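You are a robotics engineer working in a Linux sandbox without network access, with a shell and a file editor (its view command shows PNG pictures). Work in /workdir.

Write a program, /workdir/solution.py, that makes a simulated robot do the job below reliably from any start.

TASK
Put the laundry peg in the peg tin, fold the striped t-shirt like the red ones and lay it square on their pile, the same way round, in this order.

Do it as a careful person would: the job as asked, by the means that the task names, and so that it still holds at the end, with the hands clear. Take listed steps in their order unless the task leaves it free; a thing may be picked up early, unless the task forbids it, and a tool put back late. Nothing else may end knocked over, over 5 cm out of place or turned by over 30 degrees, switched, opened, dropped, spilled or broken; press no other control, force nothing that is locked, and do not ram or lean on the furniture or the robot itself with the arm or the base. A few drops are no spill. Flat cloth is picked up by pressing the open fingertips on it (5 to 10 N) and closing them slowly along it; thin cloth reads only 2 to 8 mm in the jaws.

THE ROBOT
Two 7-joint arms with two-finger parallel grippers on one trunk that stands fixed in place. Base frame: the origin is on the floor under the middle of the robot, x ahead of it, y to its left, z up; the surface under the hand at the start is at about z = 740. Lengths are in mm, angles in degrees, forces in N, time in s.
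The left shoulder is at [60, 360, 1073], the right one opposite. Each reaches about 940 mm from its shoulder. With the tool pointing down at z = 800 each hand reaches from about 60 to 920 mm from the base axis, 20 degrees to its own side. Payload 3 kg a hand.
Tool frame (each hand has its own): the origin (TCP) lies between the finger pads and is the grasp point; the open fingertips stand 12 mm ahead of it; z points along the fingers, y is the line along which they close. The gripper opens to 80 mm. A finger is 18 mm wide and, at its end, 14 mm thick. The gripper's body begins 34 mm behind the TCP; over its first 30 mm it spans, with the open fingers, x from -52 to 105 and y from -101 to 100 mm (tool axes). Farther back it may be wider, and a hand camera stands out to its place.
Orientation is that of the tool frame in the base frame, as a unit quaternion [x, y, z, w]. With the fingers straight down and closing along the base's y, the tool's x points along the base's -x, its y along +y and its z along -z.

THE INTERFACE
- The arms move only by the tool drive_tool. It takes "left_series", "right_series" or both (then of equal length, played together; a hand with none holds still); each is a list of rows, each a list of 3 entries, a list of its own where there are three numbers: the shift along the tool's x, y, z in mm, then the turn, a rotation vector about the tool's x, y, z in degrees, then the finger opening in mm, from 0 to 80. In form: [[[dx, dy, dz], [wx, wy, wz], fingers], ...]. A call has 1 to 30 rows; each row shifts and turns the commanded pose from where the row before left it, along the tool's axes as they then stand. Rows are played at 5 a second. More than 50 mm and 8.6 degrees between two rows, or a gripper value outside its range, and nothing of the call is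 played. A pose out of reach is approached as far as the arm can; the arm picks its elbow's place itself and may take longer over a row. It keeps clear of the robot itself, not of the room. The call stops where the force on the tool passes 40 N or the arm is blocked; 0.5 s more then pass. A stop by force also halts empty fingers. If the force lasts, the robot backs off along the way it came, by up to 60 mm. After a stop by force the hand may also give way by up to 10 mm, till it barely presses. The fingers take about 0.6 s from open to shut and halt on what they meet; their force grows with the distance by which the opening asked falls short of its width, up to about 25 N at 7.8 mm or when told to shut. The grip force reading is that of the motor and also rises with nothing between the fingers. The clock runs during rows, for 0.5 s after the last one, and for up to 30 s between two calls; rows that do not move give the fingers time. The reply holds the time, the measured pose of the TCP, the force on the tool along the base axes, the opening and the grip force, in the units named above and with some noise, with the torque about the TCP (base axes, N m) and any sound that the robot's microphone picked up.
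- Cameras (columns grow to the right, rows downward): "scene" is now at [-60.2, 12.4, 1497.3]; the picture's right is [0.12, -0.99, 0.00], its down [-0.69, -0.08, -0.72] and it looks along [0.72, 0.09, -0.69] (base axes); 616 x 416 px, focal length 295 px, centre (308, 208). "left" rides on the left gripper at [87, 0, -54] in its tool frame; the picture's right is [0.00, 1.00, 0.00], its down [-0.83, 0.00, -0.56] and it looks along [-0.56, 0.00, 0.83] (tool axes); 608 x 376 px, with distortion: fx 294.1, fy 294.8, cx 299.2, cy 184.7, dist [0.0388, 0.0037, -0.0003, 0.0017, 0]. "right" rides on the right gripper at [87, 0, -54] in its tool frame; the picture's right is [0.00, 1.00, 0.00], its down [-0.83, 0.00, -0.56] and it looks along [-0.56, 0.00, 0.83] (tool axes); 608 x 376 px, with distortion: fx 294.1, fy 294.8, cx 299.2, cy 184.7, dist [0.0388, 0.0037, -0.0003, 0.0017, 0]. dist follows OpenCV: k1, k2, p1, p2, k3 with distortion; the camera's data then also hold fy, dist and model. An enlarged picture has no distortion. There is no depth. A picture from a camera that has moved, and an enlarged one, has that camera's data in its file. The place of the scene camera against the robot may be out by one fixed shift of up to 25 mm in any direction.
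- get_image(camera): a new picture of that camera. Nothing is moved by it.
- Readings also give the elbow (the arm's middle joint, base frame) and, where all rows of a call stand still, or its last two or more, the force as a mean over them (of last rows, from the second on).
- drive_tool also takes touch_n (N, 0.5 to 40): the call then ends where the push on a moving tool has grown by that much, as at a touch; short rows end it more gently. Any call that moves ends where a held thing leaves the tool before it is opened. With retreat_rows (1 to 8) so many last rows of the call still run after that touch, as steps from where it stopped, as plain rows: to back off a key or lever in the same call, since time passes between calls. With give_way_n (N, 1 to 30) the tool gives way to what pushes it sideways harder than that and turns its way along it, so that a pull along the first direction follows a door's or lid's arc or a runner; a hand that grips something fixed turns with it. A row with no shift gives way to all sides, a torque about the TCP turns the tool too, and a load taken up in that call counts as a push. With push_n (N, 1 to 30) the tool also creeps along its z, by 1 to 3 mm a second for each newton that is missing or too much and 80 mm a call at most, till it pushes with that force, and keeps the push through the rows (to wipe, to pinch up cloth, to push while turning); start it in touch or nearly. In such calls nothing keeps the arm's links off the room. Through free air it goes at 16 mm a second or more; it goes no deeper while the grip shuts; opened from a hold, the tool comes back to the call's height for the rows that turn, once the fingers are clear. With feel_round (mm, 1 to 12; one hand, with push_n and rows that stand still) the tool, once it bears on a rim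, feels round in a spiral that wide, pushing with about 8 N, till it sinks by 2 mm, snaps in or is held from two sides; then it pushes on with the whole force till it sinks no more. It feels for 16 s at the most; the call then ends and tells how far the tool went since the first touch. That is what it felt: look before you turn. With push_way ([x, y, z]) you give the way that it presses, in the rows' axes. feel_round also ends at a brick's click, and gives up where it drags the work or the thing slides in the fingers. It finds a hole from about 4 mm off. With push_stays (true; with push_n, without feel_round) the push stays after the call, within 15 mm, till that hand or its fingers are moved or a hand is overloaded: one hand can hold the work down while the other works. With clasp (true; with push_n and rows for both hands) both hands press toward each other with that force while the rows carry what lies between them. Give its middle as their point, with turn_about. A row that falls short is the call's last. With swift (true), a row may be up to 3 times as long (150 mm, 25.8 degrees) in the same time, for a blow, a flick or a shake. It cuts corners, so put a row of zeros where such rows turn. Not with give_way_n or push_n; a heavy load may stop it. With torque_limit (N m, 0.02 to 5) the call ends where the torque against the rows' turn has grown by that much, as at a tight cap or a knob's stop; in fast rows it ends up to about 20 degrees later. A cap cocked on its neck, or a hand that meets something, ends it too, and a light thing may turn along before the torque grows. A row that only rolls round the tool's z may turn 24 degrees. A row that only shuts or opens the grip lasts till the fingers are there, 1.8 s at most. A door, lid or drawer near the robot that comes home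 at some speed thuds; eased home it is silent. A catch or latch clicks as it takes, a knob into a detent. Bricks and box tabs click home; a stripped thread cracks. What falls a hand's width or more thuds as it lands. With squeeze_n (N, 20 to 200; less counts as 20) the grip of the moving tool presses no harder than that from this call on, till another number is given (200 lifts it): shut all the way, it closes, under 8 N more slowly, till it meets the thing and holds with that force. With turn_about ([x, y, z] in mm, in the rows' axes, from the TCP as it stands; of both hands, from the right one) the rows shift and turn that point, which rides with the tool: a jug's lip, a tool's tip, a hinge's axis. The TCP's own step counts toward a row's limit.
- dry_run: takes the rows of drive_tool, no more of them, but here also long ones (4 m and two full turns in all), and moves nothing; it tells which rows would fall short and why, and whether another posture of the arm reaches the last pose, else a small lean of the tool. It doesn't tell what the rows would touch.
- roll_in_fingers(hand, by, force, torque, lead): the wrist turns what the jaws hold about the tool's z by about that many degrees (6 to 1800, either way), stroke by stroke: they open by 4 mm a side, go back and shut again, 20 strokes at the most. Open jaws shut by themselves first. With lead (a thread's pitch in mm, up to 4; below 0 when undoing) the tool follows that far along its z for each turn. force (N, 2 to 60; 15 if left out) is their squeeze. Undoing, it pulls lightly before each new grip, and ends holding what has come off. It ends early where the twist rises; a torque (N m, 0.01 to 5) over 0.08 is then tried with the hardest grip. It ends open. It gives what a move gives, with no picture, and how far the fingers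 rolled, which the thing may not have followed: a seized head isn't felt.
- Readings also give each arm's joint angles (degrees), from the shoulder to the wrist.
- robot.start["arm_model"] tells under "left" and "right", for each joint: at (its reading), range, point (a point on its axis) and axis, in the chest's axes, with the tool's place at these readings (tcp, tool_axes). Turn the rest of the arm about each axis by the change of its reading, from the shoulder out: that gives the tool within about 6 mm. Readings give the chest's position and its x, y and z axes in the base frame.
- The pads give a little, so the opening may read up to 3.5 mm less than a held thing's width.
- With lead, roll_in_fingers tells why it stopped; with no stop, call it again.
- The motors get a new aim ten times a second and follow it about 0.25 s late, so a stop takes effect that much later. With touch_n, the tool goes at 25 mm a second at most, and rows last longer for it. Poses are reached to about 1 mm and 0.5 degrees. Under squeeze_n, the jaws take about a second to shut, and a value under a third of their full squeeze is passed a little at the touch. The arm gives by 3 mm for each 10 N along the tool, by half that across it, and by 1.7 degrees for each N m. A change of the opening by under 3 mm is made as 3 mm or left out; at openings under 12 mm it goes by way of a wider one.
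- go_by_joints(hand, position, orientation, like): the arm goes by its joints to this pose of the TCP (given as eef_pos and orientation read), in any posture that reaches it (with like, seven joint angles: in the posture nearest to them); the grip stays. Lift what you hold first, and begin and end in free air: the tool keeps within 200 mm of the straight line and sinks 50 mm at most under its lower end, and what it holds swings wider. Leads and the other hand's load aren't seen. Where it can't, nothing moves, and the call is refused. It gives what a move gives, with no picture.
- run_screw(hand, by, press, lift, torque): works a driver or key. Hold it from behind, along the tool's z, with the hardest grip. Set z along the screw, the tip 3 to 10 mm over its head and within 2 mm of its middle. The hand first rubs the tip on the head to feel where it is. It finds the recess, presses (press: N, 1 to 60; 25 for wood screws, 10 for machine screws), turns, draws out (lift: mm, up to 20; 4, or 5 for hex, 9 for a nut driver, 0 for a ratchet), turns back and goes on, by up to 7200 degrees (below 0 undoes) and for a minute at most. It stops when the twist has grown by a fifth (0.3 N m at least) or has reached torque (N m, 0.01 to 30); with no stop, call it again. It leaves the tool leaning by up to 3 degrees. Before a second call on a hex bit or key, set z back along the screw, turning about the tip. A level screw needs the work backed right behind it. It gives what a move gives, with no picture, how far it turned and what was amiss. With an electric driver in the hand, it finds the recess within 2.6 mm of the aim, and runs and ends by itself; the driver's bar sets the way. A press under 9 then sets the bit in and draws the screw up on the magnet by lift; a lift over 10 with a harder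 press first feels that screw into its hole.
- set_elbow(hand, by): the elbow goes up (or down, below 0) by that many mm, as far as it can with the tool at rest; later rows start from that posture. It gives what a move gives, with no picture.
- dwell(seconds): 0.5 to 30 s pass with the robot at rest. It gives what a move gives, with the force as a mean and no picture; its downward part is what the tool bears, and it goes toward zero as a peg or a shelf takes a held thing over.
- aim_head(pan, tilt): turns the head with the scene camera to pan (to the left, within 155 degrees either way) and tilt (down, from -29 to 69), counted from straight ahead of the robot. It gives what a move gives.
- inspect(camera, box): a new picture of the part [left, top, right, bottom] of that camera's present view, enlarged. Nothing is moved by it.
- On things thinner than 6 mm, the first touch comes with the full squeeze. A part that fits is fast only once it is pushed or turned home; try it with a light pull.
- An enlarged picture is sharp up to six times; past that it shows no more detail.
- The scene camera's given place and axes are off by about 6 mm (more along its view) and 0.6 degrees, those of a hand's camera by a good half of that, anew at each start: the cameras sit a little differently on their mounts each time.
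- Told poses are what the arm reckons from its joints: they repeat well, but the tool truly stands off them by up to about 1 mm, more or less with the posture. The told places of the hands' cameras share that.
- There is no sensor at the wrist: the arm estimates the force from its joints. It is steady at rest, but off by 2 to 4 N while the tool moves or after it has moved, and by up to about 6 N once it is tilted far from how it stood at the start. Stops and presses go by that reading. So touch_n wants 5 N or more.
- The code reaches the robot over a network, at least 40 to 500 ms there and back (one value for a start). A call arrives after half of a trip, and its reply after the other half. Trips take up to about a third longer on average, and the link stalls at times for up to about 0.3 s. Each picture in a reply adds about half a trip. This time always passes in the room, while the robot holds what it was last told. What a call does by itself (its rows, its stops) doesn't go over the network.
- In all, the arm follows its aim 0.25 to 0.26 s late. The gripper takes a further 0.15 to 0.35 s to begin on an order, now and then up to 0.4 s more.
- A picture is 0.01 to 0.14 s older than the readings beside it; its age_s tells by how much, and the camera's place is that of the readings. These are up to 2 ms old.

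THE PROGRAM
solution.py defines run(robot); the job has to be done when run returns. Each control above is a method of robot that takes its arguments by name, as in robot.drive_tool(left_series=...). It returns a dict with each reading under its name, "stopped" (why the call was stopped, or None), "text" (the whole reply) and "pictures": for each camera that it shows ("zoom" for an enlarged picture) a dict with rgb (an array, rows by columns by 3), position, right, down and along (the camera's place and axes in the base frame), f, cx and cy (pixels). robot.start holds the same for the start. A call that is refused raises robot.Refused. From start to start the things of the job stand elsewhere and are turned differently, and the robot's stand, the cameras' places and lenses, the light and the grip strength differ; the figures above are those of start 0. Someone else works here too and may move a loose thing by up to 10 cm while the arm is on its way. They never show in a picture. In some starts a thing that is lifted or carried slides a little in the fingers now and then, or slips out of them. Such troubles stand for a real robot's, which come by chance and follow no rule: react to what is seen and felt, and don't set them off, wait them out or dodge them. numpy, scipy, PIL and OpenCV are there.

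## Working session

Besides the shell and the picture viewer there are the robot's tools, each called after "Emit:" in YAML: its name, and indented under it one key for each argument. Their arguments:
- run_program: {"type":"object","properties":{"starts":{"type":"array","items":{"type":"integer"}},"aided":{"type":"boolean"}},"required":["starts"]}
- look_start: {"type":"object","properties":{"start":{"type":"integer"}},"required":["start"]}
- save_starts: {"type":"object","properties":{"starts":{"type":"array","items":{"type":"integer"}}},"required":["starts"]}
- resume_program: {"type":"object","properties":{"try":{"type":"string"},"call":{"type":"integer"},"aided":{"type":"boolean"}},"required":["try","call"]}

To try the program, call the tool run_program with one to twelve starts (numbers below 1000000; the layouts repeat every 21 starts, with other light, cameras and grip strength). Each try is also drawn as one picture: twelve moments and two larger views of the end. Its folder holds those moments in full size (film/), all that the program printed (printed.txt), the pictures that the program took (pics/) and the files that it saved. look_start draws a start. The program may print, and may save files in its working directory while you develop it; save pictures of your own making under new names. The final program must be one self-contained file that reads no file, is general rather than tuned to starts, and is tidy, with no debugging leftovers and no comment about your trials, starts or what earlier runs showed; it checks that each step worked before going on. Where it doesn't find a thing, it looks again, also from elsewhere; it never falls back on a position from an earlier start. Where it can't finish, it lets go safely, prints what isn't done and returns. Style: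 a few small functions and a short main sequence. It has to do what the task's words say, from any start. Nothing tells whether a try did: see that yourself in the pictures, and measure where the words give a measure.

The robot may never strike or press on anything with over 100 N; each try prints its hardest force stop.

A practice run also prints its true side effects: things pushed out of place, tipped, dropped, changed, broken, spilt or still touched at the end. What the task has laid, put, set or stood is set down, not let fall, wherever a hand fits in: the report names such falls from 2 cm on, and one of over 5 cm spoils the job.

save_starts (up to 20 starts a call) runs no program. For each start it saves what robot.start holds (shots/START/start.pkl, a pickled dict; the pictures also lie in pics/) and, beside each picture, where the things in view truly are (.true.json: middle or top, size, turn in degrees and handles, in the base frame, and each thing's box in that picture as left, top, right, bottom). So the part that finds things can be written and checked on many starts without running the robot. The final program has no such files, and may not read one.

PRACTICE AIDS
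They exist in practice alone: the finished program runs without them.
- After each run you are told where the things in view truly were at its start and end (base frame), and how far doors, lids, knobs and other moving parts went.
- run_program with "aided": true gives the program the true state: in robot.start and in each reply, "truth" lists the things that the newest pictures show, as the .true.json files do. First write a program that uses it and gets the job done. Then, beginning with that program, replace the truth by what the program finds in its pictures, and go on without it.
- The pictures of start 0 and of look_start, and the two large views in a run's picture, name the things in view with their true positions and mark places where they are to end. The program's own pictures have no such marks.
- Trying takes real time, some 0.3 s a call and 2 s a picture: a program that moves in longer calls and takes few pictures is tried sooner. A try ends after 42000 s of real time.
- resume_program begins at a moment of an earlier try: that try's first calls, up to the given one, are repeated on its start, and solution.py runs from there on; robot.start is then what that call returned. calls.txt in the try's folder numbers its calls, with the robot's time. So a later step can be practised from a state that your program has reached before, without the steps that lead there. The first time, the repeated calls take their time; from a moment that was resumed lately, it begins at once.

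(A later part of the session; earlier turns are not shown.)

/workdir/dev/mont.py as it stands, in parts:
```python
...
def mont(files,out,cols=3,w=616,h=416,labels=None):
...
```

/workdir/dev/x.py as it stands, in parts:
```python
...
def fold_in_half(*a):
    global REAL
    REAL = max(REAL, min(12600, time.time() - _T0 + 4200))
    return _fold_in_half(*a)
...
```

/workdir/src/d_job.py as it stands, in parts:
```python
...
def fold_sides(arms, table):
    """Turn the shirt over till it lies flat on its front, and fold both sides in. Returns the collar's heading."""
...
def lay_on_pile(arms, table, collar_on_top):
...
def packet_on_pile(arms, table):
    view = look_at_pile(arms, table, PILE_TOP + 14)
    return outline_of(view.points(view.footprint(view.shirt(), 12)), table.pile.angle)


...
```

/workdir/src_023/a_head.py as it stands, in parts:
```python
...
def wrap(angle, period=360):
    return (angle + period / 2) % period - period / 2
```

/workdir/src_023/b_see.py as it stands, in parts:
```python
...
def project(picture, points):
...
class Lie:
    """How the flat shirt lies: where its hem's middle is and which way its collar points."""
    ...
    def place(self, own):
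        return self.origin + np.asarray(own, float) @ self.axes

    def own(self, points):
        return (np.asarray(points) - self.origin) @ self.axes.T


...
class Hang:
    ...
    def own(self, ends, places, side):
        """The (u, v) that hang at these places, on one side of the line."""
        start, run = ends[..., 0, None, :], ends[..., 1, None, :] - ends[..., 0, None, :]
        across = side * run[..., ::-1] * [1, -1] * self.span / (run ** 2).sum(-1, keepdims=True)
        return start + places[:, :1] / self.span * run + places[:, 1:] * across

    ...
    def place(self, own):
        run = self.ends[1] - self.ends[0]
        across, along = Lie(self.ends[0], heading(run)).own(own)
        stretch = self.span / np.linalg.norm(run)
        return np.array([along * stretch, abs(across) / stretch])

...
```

```bash
cd /workdir; for n in 63 66 69 72 73 74 77 79 82 83; do echo == $n; grep -n "outline_of\|overhang\|reds\|EXPERIMENT\|> square_up\|> push_pile_home\|< find_pile" runs/028_start$n/log.txt | cut -c1-150 | sed 's/  */ /g' | awk '/square_up/{f=1} f' | grep -v "^$" | head -24; done | head -230
```

```text
== 63
266:> square_up . .
271: reds [([643, -241], 11), ([643, -232], 8)]
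272: < outline_of ([649.7, -241.7],236.54,209.32,4.09)
274: < overhang 22.14
287: reds [([643, -241], 11), ([643, -232], 8)]
288: < outline_of ([646.8, -241.8],231.62,208.27,3.49)
290: < overhang 22.51
302: reds [([643, -241], 11), ([643, -232], 8)]
303: < outline_of ([645.6, -242.0],229.64,209.15,4.09)
305: < overhang 21.79
307:> push_pile_home . . True
324: reds [([767, -346], 27), ([764, -346], 24)]
326: < find_pile ([776.0, -344.3],229.00,189.00,21.43)
331: reds [([767, -346], 27), ([764, -346], 24)]
332: < outline_of ([768.9, -346.6],231.02,209.62,21.29)
334:EXPERIMENT drag [-5.5, 14.0]
347: reds [([767, -346], 27), ([764, -346], 24)]
348: < outline_of ([768.0, -346.3],231.47,208.55,20.64)
350:EXPERIMENT push [5.5, -14.0]
358: reds [([767, -346], 27), ([764, -346], 24)]
359: < outline_of ([767.9, -347.0],231.71,207.64,20.39)
== 66
347:> square_up . .
352: reds [([644, -235], 10), ([642, -225], 6)]
353: < outline_of ([640.0, -239.6],246.98,192.48,5.19)
355: < overhang 17.99
356: < overhang 17.99
358:> push_pile_home . . True
375: reds [([862, -407], -23), ([860, -396], -27)]
377: < find_pile ([864.1, -412.9],229.00,189.00,-23.39)
382: reds [([862, -407], -23), ([860, -396], -27)]
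383: < outline_of ([857.1, -412.7],248.89,189.54,-23.20)
385:EXPERIMENT push [-6.0, -13.8]
396: reds [([862, -407], -23), ([860, -396], -27)]
397: < outline_of ([856.9, -413.0],248.90,189.08,-23.20)
399:EXPERIMENT drag [6.0, 13.8]
412: reds [([862, -407], -23), ([860, -396], -27)]
413: < outline_of ([857.7, -412.6],250.23,189.69,-22.62)
== 69
326:> square_up . .
331: reds [([645, -239], 10), ([645, -230], 7)]
332: < outline_of ([653.2, -257.2],221.28,192.71,6.07)
334: < overhang 26.36
348: reds [([645, -239], 10), ([645, -230], 7)]
349: < outline_of ([652.6, -251.8],221.09,191.97,8.26)
351: < overhang 16.47
364: reds [([645, -239], 10), ([645, -230], 7)]
365: < outline_of ([652.5, -248.7],220.55,195.42,10.62)
367: < overhang 17.40
369:> push_pile_home . . True
386: reds [([758, -367], -11), ([757, -366], -14)]
388: < find_pile ([764.2, -379.8],229.00,189.00,-11.00)
393: reds [([758, -367], -11), ([757, -366], -14)]
394: < outline_of ([762.3, -378.2],221.39,197.05,-11.04)
396:EXPERIMENT drag [2.9, 14.7]
409: reds [([758, -367], -11), ([757, -366], -14)]
410: < outline_of ([764.0, -376.8],219.20,200.77,-10.62)
412:EXPERIMENT push [-2.9, -14.7]
420: reds [([758, -367], -11), ([757, -366], -14)]
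421: < outline_of ([762.2, -378.2],219.74,196.68,-11.00)
== 72
354:> square_up . .
359: reds [([639, -244], 10), ([638, -234], 8)]
360: < outline_of ([635.1, -243.7],237.65,201.28,7.13)
362: < overhang 12.50
363: < overhang 12.50
365:> push_pile_home . . True
382: reds [([759, -488], 21), ([758, -482], 18)]
384: < find_pile ([761.5, -487.8],229.00,189.00,17.53)
389: reds [([759, -488], 21), ([758, -482], 18)]
390: < outline_of ([756.2, -488.6],238.66,200.49,18.43)
392:EXPERIMENT push [4.5, -14.3]
400: reds [([759, -488], 21), ([758, -482], 18)]
401: < outline_of ([756.9, -491.0],238.44,195.43,18.43)
403:EXPERIMENT drag [-4.5, 14.3]
416: reds [([759, -488], 21), ([758, -482], 18)]
417: < outline_of ([753.3, -486.5],235.87,206.64,17.35)
== 73
302:> square_up . .
307: reds [([648, -244], 10), ([648, -235], 8)]
308: < outline_of ([634.9, -244.8],224.00,194.00,0.00)
310: < overhang 29.17
323: reds [([648, -244], 10), ([648, -235], 8)]
324: < outline_of ([635.5, -244.6],225.09,192.52,1.10)
326: < overhang 25.72
339: reds [([648, -244], 10), ([648, -235], 8)]
340: < outline_of ([637.3, -245.2],225.84,192.95,3.24)
342: < overhang 19.62
344:> push_pile_home . . True
361: reds [([836, -400], 1), ([836, -397], -3)]
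363: < find_pile ([832.6, -402.4],229.00,189.00,-4.32)
368: reds [([836, -400], 1), ([836, -397], -3)]
369: < outline_of ([827.3, -401.2],223.97,191.97,-5.49)
371:EXPERIMENT drag [1.1, 15.0]
384: reds [([836, -400], 1), ([836, -397], -3)]
385: < outline_of ([826.0, -399.9],225.33,190.94,-6.98)
387:EXPERIMENT push [-1.1, -15.0]
395: reds [([836, -400], 1), ([836, -397], -3)]
396: < outline_of ([825.0, -404.5],226.60,182.63,-6.84)
== 74
343:> square_up . .
348: reds [([643, -243], 11), ([642, -234], 8)]
349: < outline_of ([641.9, -241.2],235.57,199.04,6.05)
351: < overhang 13.68
352: < overhang 13.68
354:> push_pile_home . . True
371: reds [([757, -402], -17), ([756, -397], -20)]
373: < find_pile ([762.1, -400.9],229.00,189.00,-22.38)
378: reds [([757, -402], -17), ([756, -397], -20)]
379: < outline_of ([756.8, -401.4],235.63,197.38,-23.96)
381:EXPERIMENT push [-5.7, -13.9]
389: reds [([757, -402], -17), ([756, -397], -20)]
390: < outline_of ([755.8, -402.6],235.96,195.27,-23.72)
392:EXPERIMENT drag [5.7, 13.9]
404: reds [([757, -402], -17), ([756, -397], -20)]
405: < outline_of ([755.7, -401.6],235.03,196.15,-23.53)
== 77
242:> square_up . .
247: reds [([643, -244], 10), ([643, -234], 8)]
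248: < outline_of ([640.5, -246.1],232.58,196.69,3.49)
250: < overhang 22.04
263: reds [([643, -244], 10), ([643, -234], 8)]
264: < outline_of ([638.3, -245.7],228.40,196.05,3.88)
266: < overhang 19.97
280: reds [([643, -244], 10), ([643, -234], 8)]
281: < outline_of ([637.6, -245.3],226.55,195.49,4.76)
283: < overhang 17.52
285:> push_pile_home . . True
302: reds [([767, -381], 4), ([767, -376], 0)]
304: < find_pile ([767.6, -382.0],229.00,189.00,-3.52)
309: reds [([767, -381], 4), ([767, -376], 0)]
310: < outline_of ([761.6, -382.6],226.49,195.36,-2.96)
312:EXPERIMENT drag [0.9, 15.0]
326: reds [([767, -381], 4), ([767, -376], 0)]
327: < outline_of ([759.6, -380.2],227.57,194.83,-5.60)
329:EXPERIMENT push [-0.9, -15.0]
337: reds [([767, -381], 4), ([767, -376], 0)]
338: < outline_of ([759.8, -383.2],227.16,188.67,-4.09)
== 79
276:> square_up . .
281: reds [([637, -240], 10), ([636, -230], 7)]
282: < outline_of ([656.5, -240.5],213.09,219.67,9.46)
284: < overhang 23.82
298: reds [([636, -240], 10), ([636, -230], 7)]
299: < outline_of ([653.7, -240.6],216.11,221.89,9.78)
301: < overhang 18.91
314: reds [([636, -240], 10), ([636, -230], 7)]
315: < outline_of ([652.4, -241.1],219.89,221.64,10.62)
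317: < overhang 19.70
319:> push_pile_home . . True
336: reds [([782, -364], 15), ([782, -353], 13)]
338: < find_pile ([799.5, -369.1],229.00,189.00,20.28)
343: reds [([782, -364], 15), ([782, -353], 13)]
344: < outline_of ([798.8, -365.0],218.97,219.26,15.95)
346:EXPERIMENT drag [-5.2, 14.1]
359: reds [([782, -364], 15), ([782, -353], 13)]
360: < outline_of ([797.3, -362.4],213.43,224.59,14.04)
362:EXPERIMENT push [5.2, -14.1]
370: reds [([782, -364], 15), ([782, -353], 13)]
371: < outline_of ([798.0, -367.2],220.83,215.67,18.43)
== 82
288:> square_up . .
293: reds [([650, -243], 9), ([649, -234], 7)]
294: < outline_of ([637.6, -243.3],225.12,186.42,4.76)
296: < overhang 16.21
308: reds [([650, -243], 9), ([649, -234], 7)]
309: < outline_of ([640.2, -242.6],228.37,185.16,7.59)
311: < overhang 7.89
312: < overhang 7.89
314:> push_pile_home . . True
331: reds [([709, -269], 2), ([708, -265], -1)]
333: < find_pile ([706.7, -267.2],229.00,189.00,-0.00)
338: reds [([709, -269], 2), ([708, -265], -1)]
339: < outline_of ([699.7, -267.3],230.00,184.00,-0.00)
341:EXPERIMENT push [-0.0, -15.0]
349: reds [([709, -269], 2), ([708, -265], -1)]
350: < outline_of ([699.7, -270.3],230.00,178.00,-0.00)
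352:EXPERIMENT drag [0.0, 15.0]
364: reds [([709, -269], 2), ([708, -265], -1)]
365: < outline_of ([699.7, -268.3],230.00,182.00,-0.00)
== 83
277:> square_up . .
282: reds [([641, -240], 9), ([641, -231], 7)]
283: < outline_of ([637.9, -238.5],243.47,205.31,3.01)
285: < overhang 24.35
297: reds [([641, -240], 9), ([641, -231], 7)]
298: < outline_of ([637.5, -240.2],242.31,205.69,1.97)
300: < overhang 24.81
312: reds [([641, -240], 9), ([641, -231], 7)]
313: < outline_of ([638.1, -240.6],243.49,200.80,4.76)
315: < overhang 16.59
317:> push_pile_home . . True
334: reds [([722, -487], -18), ([721, -481], -22)]
336: < find_pile ([724.1, -487.5],229.00,189.00,-25.35)
341: reds [([722, -487], -18), ([721, -481], -22)]
342: < outline_of ([720.1, -487.9],243.87,199.07,-21.80)
344:EXPERIMENT drag [6.4, 13.6]
357: reds [([722, -487], -18), ([721, -481], -22)]
358: < outline_of ([719.7, -483.8],239.13,206.61,-26.57)
360:EXPERIMENT push [-6.4, -13.6]
368: reds [([722, -487], -18), ([721, -481], -22)]
369: < outline_of ([718.0, -486.9],238.48,200.99,-27.55)
```

```bash
cd /workdir; ls runs/028_start63 | tr '\n' ' '; cat dev/mont.py; for n in 63 66 69 72 73 74 77 79 82 83; do ls runs/028_start$n/*packet_on_pile.png | tr '\n' ' '; echo; done
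```

```text
calls.txt film film.png log.txt pics printed.txt solution.py v01_.pkl v01_.png v02_.pkl v02_.png v03_put_peg_in_tin.pkl v03_put_peg_in_tin.png v04_pick_peg.pkl v04_pick_peg.png v05_pick_peg.pkl v05_pick_peg.png v06_bring_peg_to_tin.pkl v06_bring_peg_to_tin.png v07_bring_peg_to_tin.pkl v07_bring_peg_to_tin.png v08_peg_in_tin.pkl v08_peg_in_tin.png v09_find_pile.pkl v09_find_pile.png v10_find_pile.pkl v10_find_pile.png v11_pinch_corner.pkl v11_pinch_corner.png v12_take_far_corner.pkl v12_take_far_corner.png v13_hang_taut.pkl v13_hang_taut.png v14_regrip.pkl v14_regrip.png v15_hang_taut.pkl v15_hang_taut.png v16_fold_sides.pkl v16_fold_sides.png v17_hang_taut.pkl v17_hang_taut.png v18_fold_sides.pkl v18_fold_sides.png v19_hang_taut.pkl v19_hang_taut.png v20_fold_sides.pkl v20_fold_sides.png v21_hang_taut.pkl v21_hang_taut.png v22_fold_sides.pkl v22_fold_sides.png v23_fold_in_half.pkl v23_fold_in_half.png v23z_peek102.png v24_lay_on_pile.pkl v24_lay_on_pile.png v25_find_pile.pkl v25_find_pile.png v26_find_pile.pkl v26_find_pile.png v27_lay_on_pile.pkl v27_lay_on_pile.png v27z_peek122.png v27z_peek124.png v28_packet_on_pile.pkl v28_packet_on_pile.png v29_packet_on_pile.pkl v29_packet_on_pile.png v30_packet_on_pile.pkl v30_packet_on_pile.png v31_find_pile.pkl v31_find_pile.png v32_packet_on_pile.pkl v32_packet_on_pile.png v33_packet_on_pile.pkl v33_packet_on_pile.png v34_packet_on_pile.pkl v34_packet_on_pile.png import sys,cv2,numpy as np,os
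def mont(files,out,cols=3,w=616,h=416,labels=None):
    ims=[]
    for i,f in enumerate(files):
        im=cv2.imread(f) if isinstance(f,str) else f.copy()
        s=min(w/im.shape[1],h/im.shape[0]); im=cv2.resize(im,None,fx=s,fy=s,interpolation=cv2.INTER_CUBIC if s>1 else cv2.INTER_AREA)
        c=np.zeros((h,w,3),np.uint8); c[:im.shape[0],:im.shape[1]]=im[:h,:w]
        lab=labels[i] if labels else (os.path.basename(f)[:-4] if isinstance(f,str) else '')
        cv2.putText(c,lab,(5,18),0,0.55,(0,0,255),2); ims.append(c)
    while len(ims)%cols: ims.append(np.zeros((h,w,3),np.uint8))
    cv2.imwrite(out,np.vstack([np.hstack(ims[i:i+cols]) for i in range(0,len(ims),cols)]))
if __name__=='__main__':
    mont(sys.argv[4:],'/workdir/pics/'+sys.argv[1]+'.png',int(sys.argv[2]),int(sys.argv[3]),int(int(sys.argv[3])*0.675))
runs/028_start63/v28_packet_on_pile.png runs/028_start63/v29_packet_on_pile.png runs/028_start63/v30_packet_on_pile.png runs/028_start63/v32_packet_on_pile.png runs/028_start63/v33_packet_on_pile.png runs/028_start63/v34_packet_on_pile.png 
runs/028_start66/v36_packet_on_pile.png runs/028_start66/v38_packet_on_pile.png runs/028_start66/v39_packet_on_pile.png runs/028_start66/v40_packet_on_pile.png 
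runs/028_start69/v39_packet_on_pile.png runs/028_start69/v40_packet_on_pile.png runs/028_start69/v41_packet_on_pile.png runs/028_start69/v43_packet_on_pile.png runs/028_start69/v44_packet_on_pile.png runs/028_start69/v45_packet_on_pile.png 
runs/028_start72/v40_packet_on_pile.png runs/028_start72/v42_packet_on_pile.png runs/028_start72/v43_packet_on_pile.png runs/028_start72/v44_packet_on_pile.png 
runs/028_start73/v32_packet_on_pile.png runs/028_start73/v33_packet_on_pile.png runs/028_start73/v34_packet_on_pile.png runs/028_start73/v36_packet_on_pile.png runs/028_start73/v37_packet_on_pile.png runs/028_start73/v38_packet_on_pile.png 
runs/028_start74/v37_packet_on_pile.png runs/028_start74/v39_packet_on_pile.png runs/028_start74/v40_packet_on_pile.png runs/028_start74/v41_packet_on_pile.png 
runs/028_start77/v26_packet_on_pile.png runs/028_start77/v27_packet_on_pile.png runs/028_start77/v28_packet_on_pile.png runs/028_start77/v30_packet_on_pile.png runs/028_start77/v31_packet_on_pile.png runs/028_start77/v32_packet_on_pile.png 
runs/028_start79/v29_packet_on_pile.png runs/028_start79/v30_packet_on_pile.png runs/028_start79/v31_packet_on_pile.png runs/028_start79/v33_packet_on_pile.png runs/028_start79/v34_packet_on_pile.png runs/028_start79/v35_packet_on_pile.png 
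runs/028_start82/v30_packet_on_pile.png runs/028_start82/v31_packet_on_pile.png runs/028_start82/v33_packet_on_pile.png runs/028_start82/v34_packet_on_pile.png runs/028_start82/v35_packet_on_pile.png 
runs/028_start83/v29_packet_on_pile.png runs/028_start83/v30_packet_on_pile.png runs/028_start83/v31_packet_on_pile.png runs/028_start83/v33_packet_on_pile.png runs/028_start83/v34_packet_on_pile.png runs/028_start83/v35_packet_on_pile.png 
```

```bash
cd /workdir; cat > dev/t_end.py <<'EOF'
import sys,glob,pickle,numpy as np,cv2
sys.path.insert(0,'/workdir/dev'); from mont import mont
G={}; exec(''.join(open(f'/workdir/src/{n}.py').read() for n in ('a_head','b_see','c_move','d_job')),G); globals().update(G)
def end(f, level=800, R=160, res=0.8):
    pic,a,k,truth=pickle.load(open(f,'rb'))
    reds=sorted([t for t in truth or [] if t['name'].startswith('folded')],key=lambda t:-t['centre'][2])
    if reds: c,ang=np.array(reds[0]['centre'][:2]),wrap(reds[0]['yaw']+90,180)
    else: c,ang=(np.array(a[0])+a[1])/2,0
    L=Lie(c,ang); v,u=np.meshgrid(np.arange(R,-R,-res),np.arange(-R,R,res),indexing='ij')
    P=L.place(np.stack([u,v],-1)); col,row=project(pic,np.dstack([P,np.full(u.shape,level)]))
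    im=cv2.remap(pic['rgb'],col.astype(np.float32),row.astype(np.float32),cv2.INTER_CUBIC)[...,::-1].copy()
    px=lambda u,v:(int((u+R)/res),int((R-v)/res))
    for g,colr in((0,(0,255,255)),(25,(0,0,255))):
        for su in(-1,1):
            for sv in(-1,1): cv2.drawMarker(im,px(su*(94.5+g),sv*(114.5+g)),colr,cv2.MARKER_CROSS,14,1)
    for t in truth or []:
        if t['name'].startswith('striped'):
            cv2.circle(im,px(*L.own(t['neck'][:2])),3,(0,255,0),-1)
    return im
if __name__=='__main__':
    k=int(sys.argv[2]); fs=[sorted(glob.glob(d+'/*packet_on_pile.pkl'))[k] for d in sorted(glob.glob(sys.argv[1])) if glob.glob(d+'/*packet_on_pile.pkl')]
    mont([end(f) for f in fs],'/workdir/pics/end.png',4,400,400,[f.split('/')[1][4:]+' '+f.split('/')[2][:3] for f in fs])
EOF
python3 dev/t_end.py 'runs/028_start*' 0
```

```text
(no output)
```

View /workdir/pics/end.png

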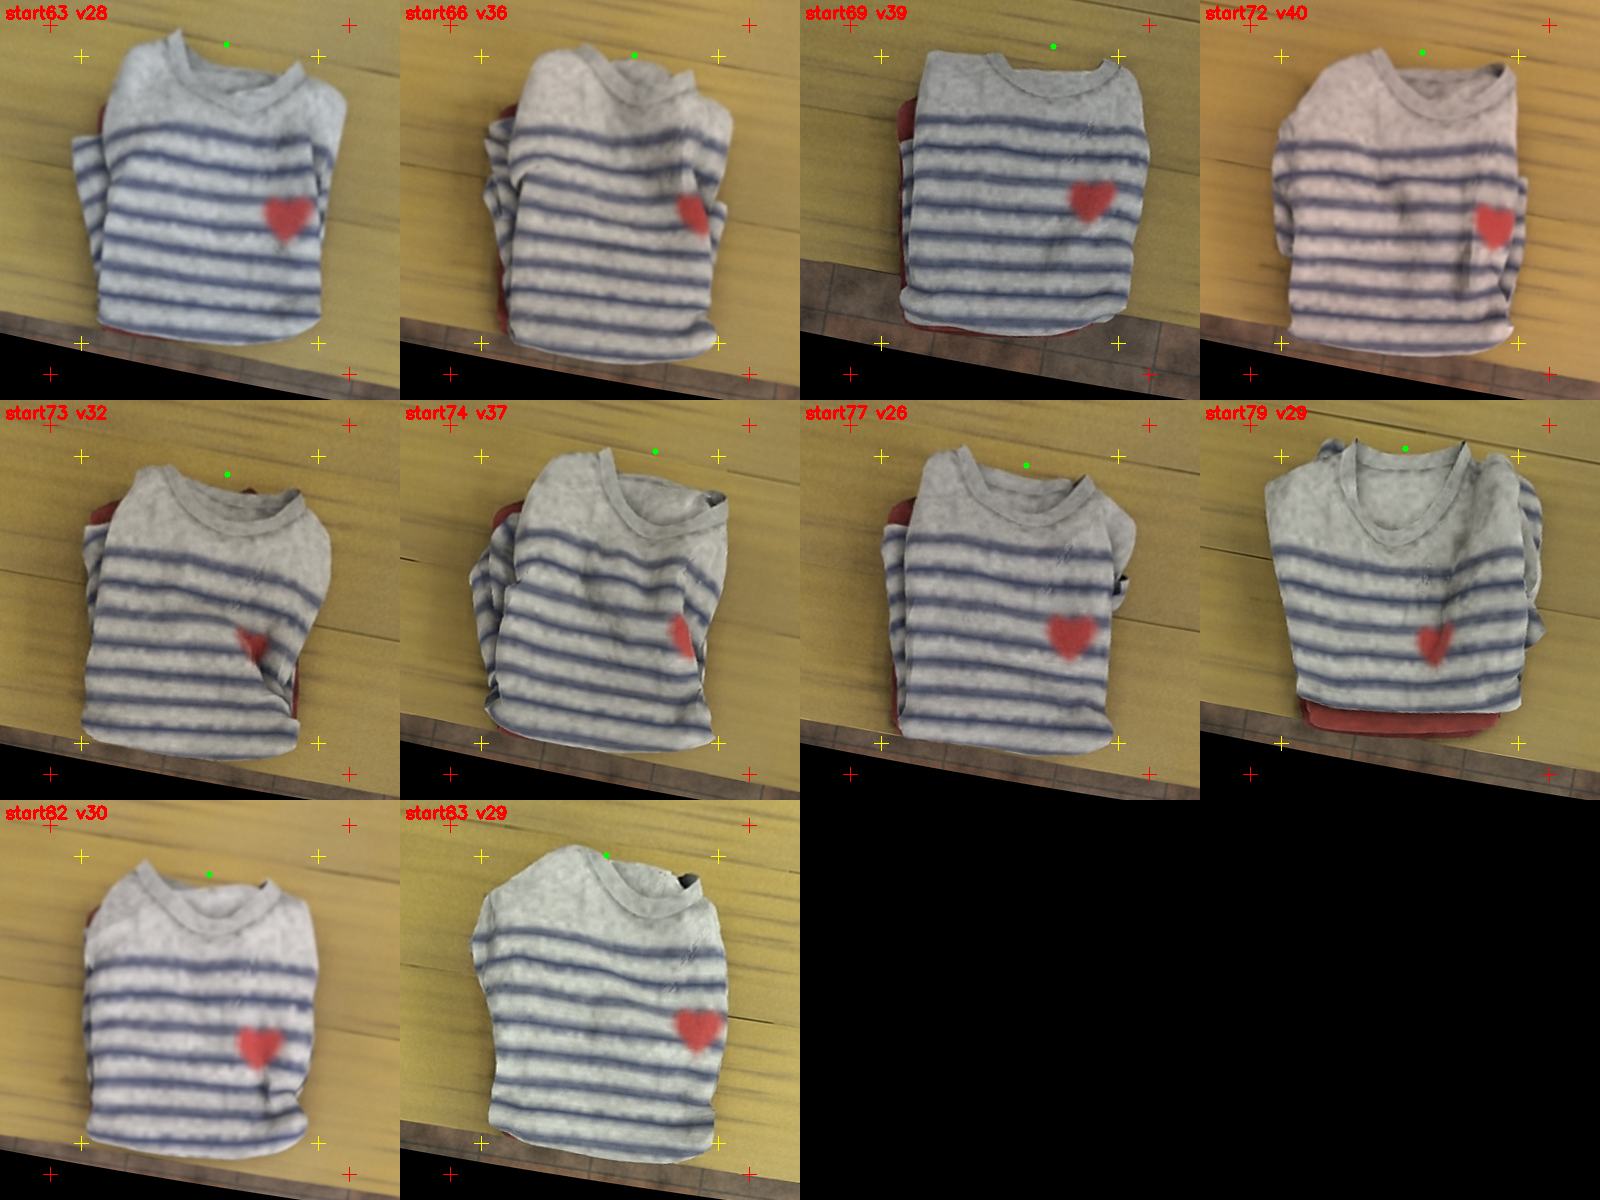

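```bash
cd /workdir; cat > dev/t_seq.py <<'EOF'
import sys,glob,pickle,numpy as np,cv2
sys.path.insert(0,'/workdir/dev'); from mont import mont
G={}; exec(''.join(open(f'/workdir/src/{n}.py').read() for n in ('a_head','b_see','c_move','d_job')),G); globals().update(G)
def top(f, level, c, R=(200,260), res=1.0):
    pic,a,k,truth=pickle.load(open(f,'rb'))
    x,y=np.meshgrid(np.arange(c[0]+R[0],c[0]-R[0],-res),np.arange(c[1]+R[1],c[1]-R[1],-res),indexing='ij')
    col,row=project(pic,np.dstack([x,y,np.full(x.shape,level)]))
    im=cv2.remap(pic['rgb'],col.astype(np.float32),row.astype(np.float32),cv2.INTER_CUBIC)[...,::-1].copy()
    px=lambda p:(int((c[1]+R[1]-p[1])/res),int((c[0]+R[0]-p[0])/res))
    for gx in range(500,901,100):
        for gy in range(-400,401,100): cv2.drawMarker(im,px((gx,gy)),(0,0,0),cv2.MARKER_CROSS,7,1)
    for t in truth or []:
        if t['name'].startswith('striped'):
            cv2.circle(im,px(t['neck']),3,(0,255,0),-1)
            for q in t['own_corners']: cv2.circle(im,px(q),3,(255,0,255),-1)
    return im
if __name__=='__main__':
    ims,labs=[],[]
    for n in sys.argv[2:]:
        d=f'/workdir/runs/{sys.argv[1]}_start{n}/'
        half=sorted(glob.glob(d+'*fold_in_half.pkl'))[-1]; side=[f for f in sorted(glob.glob(d+'*fold_sides.pkl')) if f<half][-1]; lay=[f for f in sorted(glob.glob(d+'*lay_on_pile.pkl')) if f>half][:1]
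        for f,l in [(side,745),(half,752)]+[(x,762) for x in lay]: ims.append(top(f,l,(690,-60))); labs.append(n+' '+f.split('/')[-1][:-4])
        if not lay: ims.append(np.zeros_like(ims[-1])); labs.append('')
    mont(ims,'/workdir/pics/seq.png',3,520,400,labs)
EOF
python3 dev/t_seq.py 028 63 66 72 74
```

```text
(no output)
```

View /workdir/pics/seq.png

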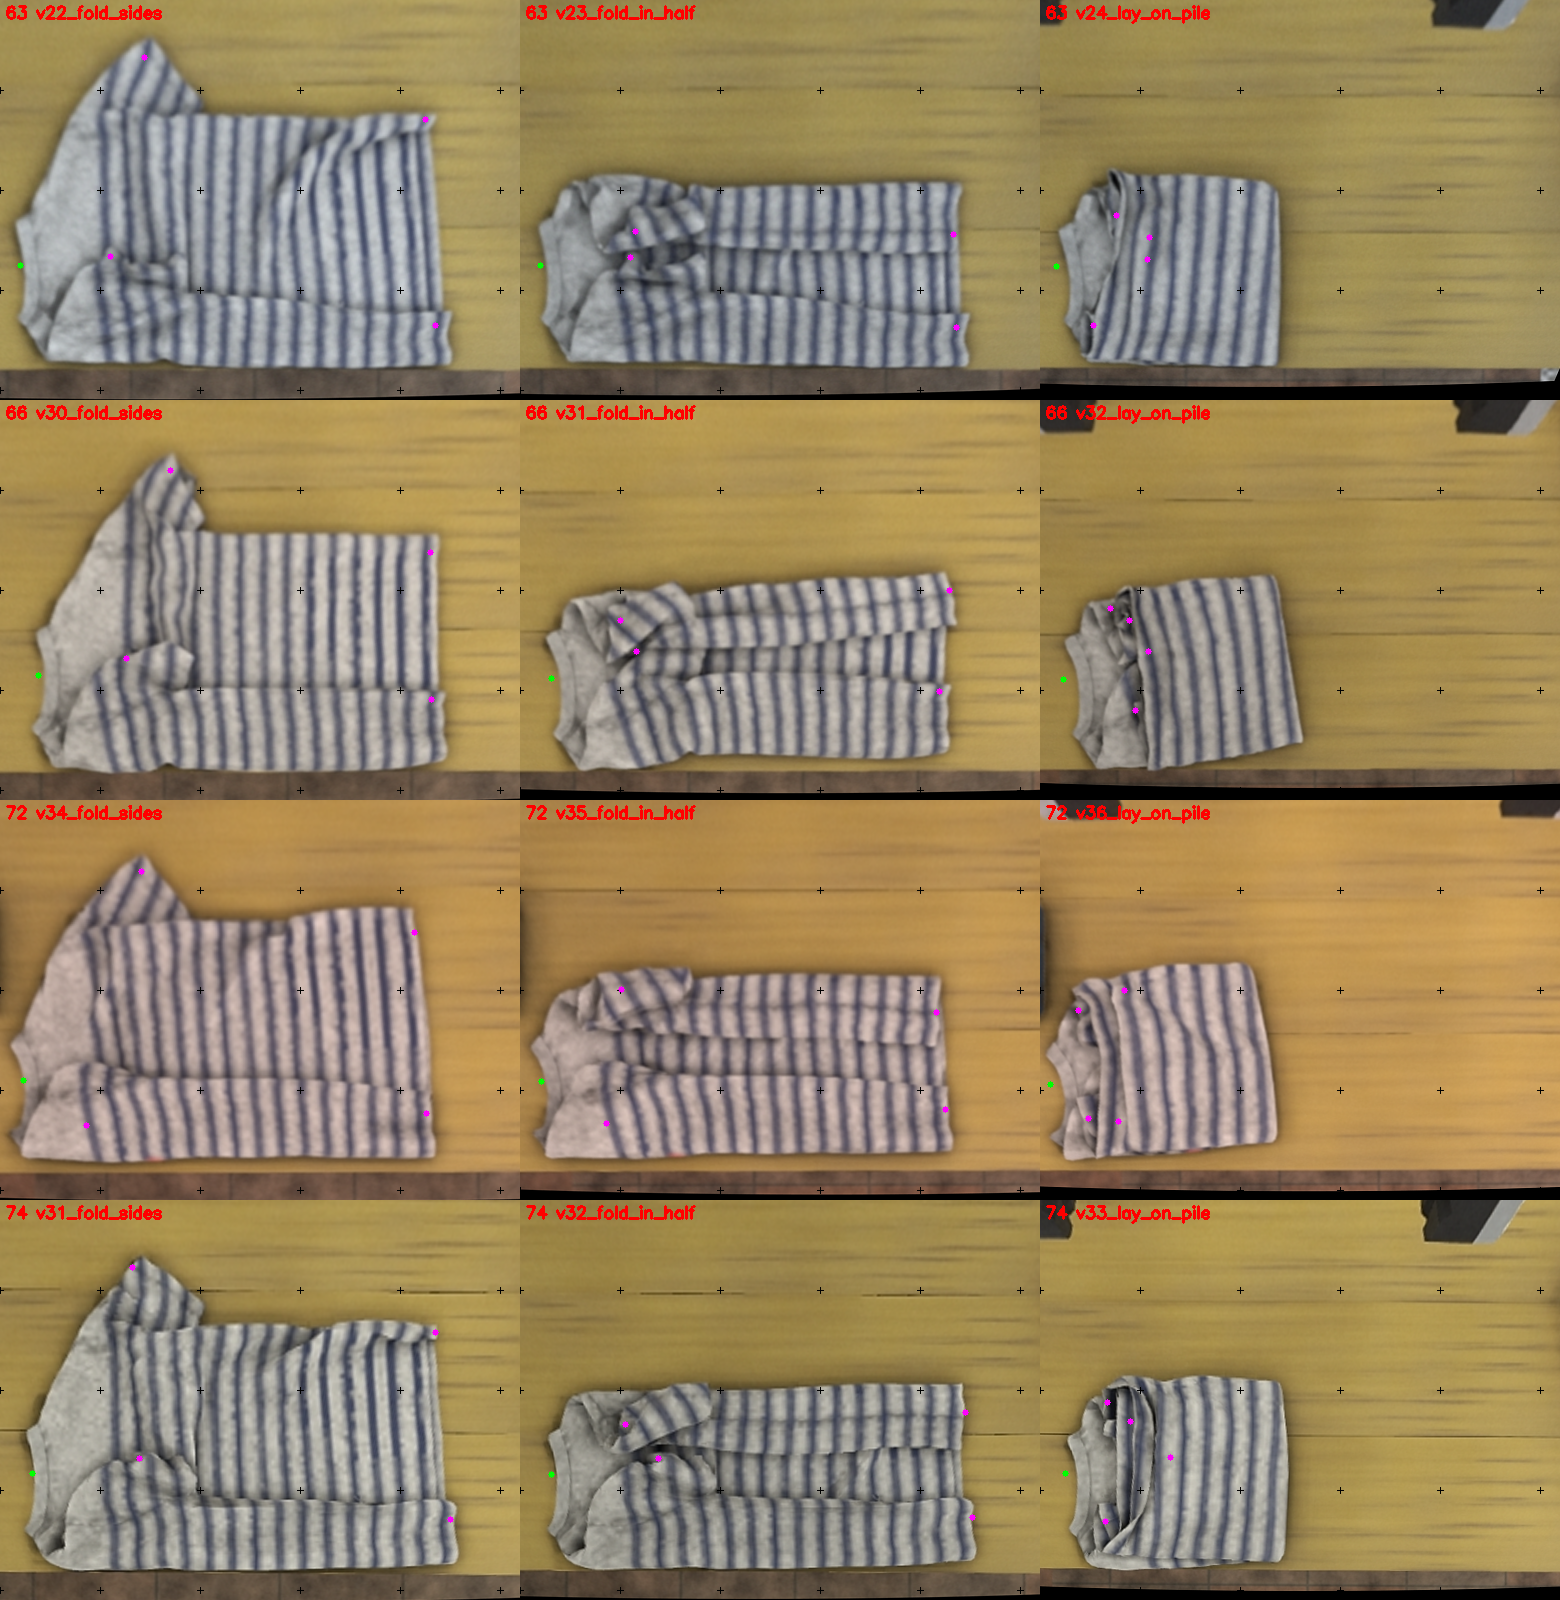

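```bash
cd /workdir; python3 dev/mont.py pk 4 400 $(for n in 63 66 74 77 73 79; do ls runs/028_start$n/*peek*.png | tail -2; done); for n in 63 66 74 77 79; do grep -A22 "> carry_to_pile" runs/028_start$n/log.txt | grep -v "view" | python3 -c "
import sys,re
for s in sys.stdin:
    s=re.sub(r' q\[.*?\]| r\d+|\.00| F\[.*?\]','',s.strip()).replace(', ',','); 
    if 'square_up' in s: break
    if s.startswith('#') and ('swift' in s or 'hand' in s): continue
    print(s[:230])"; done
```

```text
> carry_to_pile . . [..] False
< outline_of ([618.4,76.3],214,190,90)
> pinch_right_end . . [..] ([618.4,76.3],214,190,90) left 26 19
#121 t243.3 push_n L[691,-4,761] w6.2 g32 R[546,-1,760] w6.5 g14
< pinch_right_end {l:[692.4,-4.7],r:[542.4,-4.7]}
#122 t249.1 L[756,-147,1000] w5.7 g31 R[784,-293,1003] w6.0 g13
truth (769,-221,899) ((753,-147,829),(747,-299,835),(764,-210,844),(758,-184,848)) neck (778,-223,768) open 0.10 top 1008 {c:((733,-317,837),(801,-307,996),(800,-153,892),(734,-124,849))}
#124 t252.6 L[549,-183,812] w5.7 g31 R[573,-331,814] w6.2 g13
truth (642,-245,796) ((685,-144,787),(698,-314,788),(699,-230,796),(679,-190,801)) neck (768,-238,769) open 0.29 top 826 {c:((568,-340,782),(750,-340,783),(754,-159,790),(555,-165,787))}
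#126 t255.1 L[518,-189,924] w25.7 g0 R[545,-336,924] w26.3 g0
> carry_to_pile . . [..] False
< outline_of ([618.1,63.5],223.18,182.83,97.59)
> pinch_right_end . . [..] ([618.1,63.5],223.18,182.83,97.59) left 26 19
#172 t416.5 push_n L[703,-12,760] w6.5 g24 R[560,-29,756] w6.3 g24
< pinch_right_end {l:[703.1,-10.2],r:[554.9,-34.1]}
#173 t423.2 L[759,-140,1009] w5.2 g24 R[783,-288,1013] w5.9 g24
truth (767,-215,901) ((742,-127,851),(745,-262,863),(783,-184,831),(767,-156,829)) neck (756,-208,777) open 0.10 top 1019 {c:((741,-319,875),(794,-302,1009),(799,-139,863),(731,-123,856))}
#175 t427.3 L[541,-179,813] w5.1 g24 R[566,-328,812] w6.0 g24
truth (637,-239,798) ((657,-136,790),(670,-276,783),(715,-198,807),(699,-142,798)) neck (764,-242,781) open 0.28 top 834 {c:((561,-330,790),(737,-318,800),(762,-165,795),(542,-169,801))}
#177 t430.2 L[510,-186,924] w26.1 g0 R[536,-333,923] w26.0 g0
> carry_to_pile . . [..] False
< outline_of ([622.3,63.4],215.29,191.82,91.47)
> pinch_right_end . . [..] ([622.3,63.4],215.29,191.82,91.47) left 26 19
#169 t370.8 push_n L[699,-16,759] w3.8 g34 R[556,-18,759] w6.9 g34
< pinch_right_end {l:[700.5,-15.8],r:[550.6,-18.7]}
#170 t376.7 L[754,-144,1000] w2.9 g34 R[782,-290,1004] w6.7 g34
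truth (763,-221,905) ((730,-133,829),(727,-287,844),(781,-221,854),(757,-157,823)) neck (783,-246,767) open 0.12 top 1014 {c:((745,-310,850),(804,-300,993),(795,-148,901),(720,-131,834))}
#172 t380.5 L[545,-181,812] w2.7 g34 R[570,-330,813] w6.7 g34
truth (629,-248,797) ((666,-135,780),(670,-292,783),(684,-249,798),(706,-171,791)) neck (767,-262,776) open 0.28 top 831 {c:((564,-338,782),(765,-320,780),(757,-185,791),(547,-165,792))}
#174 t383.3 L[513,-188,924] w26.9 g0 R[541,-335,923] w26.7 g0
> carry_to_pile . . [..] False
< outline_of ([624.7,73.3],209.69,179.01,92.60)
> pinch_right_end . . [..] ([624.7,73.3],209.69,179.01,92.60) left 26 19
#111 t232.2 push_n L[704,0,759] w5.6 g26 R[562,-5,756] w6.2 g26
< pinch_right_end {l:[706.9,0.6],r:[557.2,-8.6]}
#112 t238.0 L[750,-145,996] w5.0 g25 R[780,-291,995] w5.9 g25
truth (762,-221,897) ((742,-171,808),(744,-281,828),(774,-224,836),(752,-167,851)) neck (781,-216,772) open 0.09 top 1007 {c:((741,-319,835),(793,-303,994),(774,-142,875),(713,-147,822))}
#114 t241.6 L[545,-182,812] w5.0 g26 R[572,-332,811] w5.9 g26
truth (634,-249,797) ((700,-171,789),(671,-300,800),(684,-253,805),(663,-188,794)) neck (756,-241,783) open 0.26 top 825 {c:((567,-335,791),(734,-336,792),(755,-170,796),(542,-176,789))}
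#116 t245.0 L[518,-190,923] w26.0 g0 R[544,-336,924] w25.8 g0
> carry_to_pile . . [..] True
< outline_of ([603.7,50.0],213.64,197.22,84.29)
> pinch_right_end . . [..] ([603.7,50.0],213.64,197.22,84.29) right 26 19
#134 t293.8 push_n L[528,-27,762] w2.3 g45 R[671,-38,765] w5.3 g45
< pinch_right_end {r:[673.3,-38.0],l:[524.0,-23.5]}
#135 t299.7 L[754,-146,1001] w1.9 g45 R[779,-293,1001] w4.6 g45
truth (774,-220,894) ((776,-146,769),(772,-281,785),(782,-301,926),(764,-139,876)) neck (794,-215,787) open 0.12 top 1003 {c:((758,-323,786),(836,-285,839),(813,-101,821),(742,-116,779))}
#137 t303.3 L[545,-180,812] w1.9 g45 R[571,-329,812] w4.6 g45
truth (653,-243,794) ((765,-156,781),(765,-305,784),(632,-331,795),(661,-158,801)) neck (760,-222,786) open 0.30 top 827 {c:((580,-351,794),(760,-333,765),(743,-125,759),(552,-166,810))}
#139 t306.2 L[515,-188,924] w25.1 g0 R[540,-336,924] w24.3 g0
```

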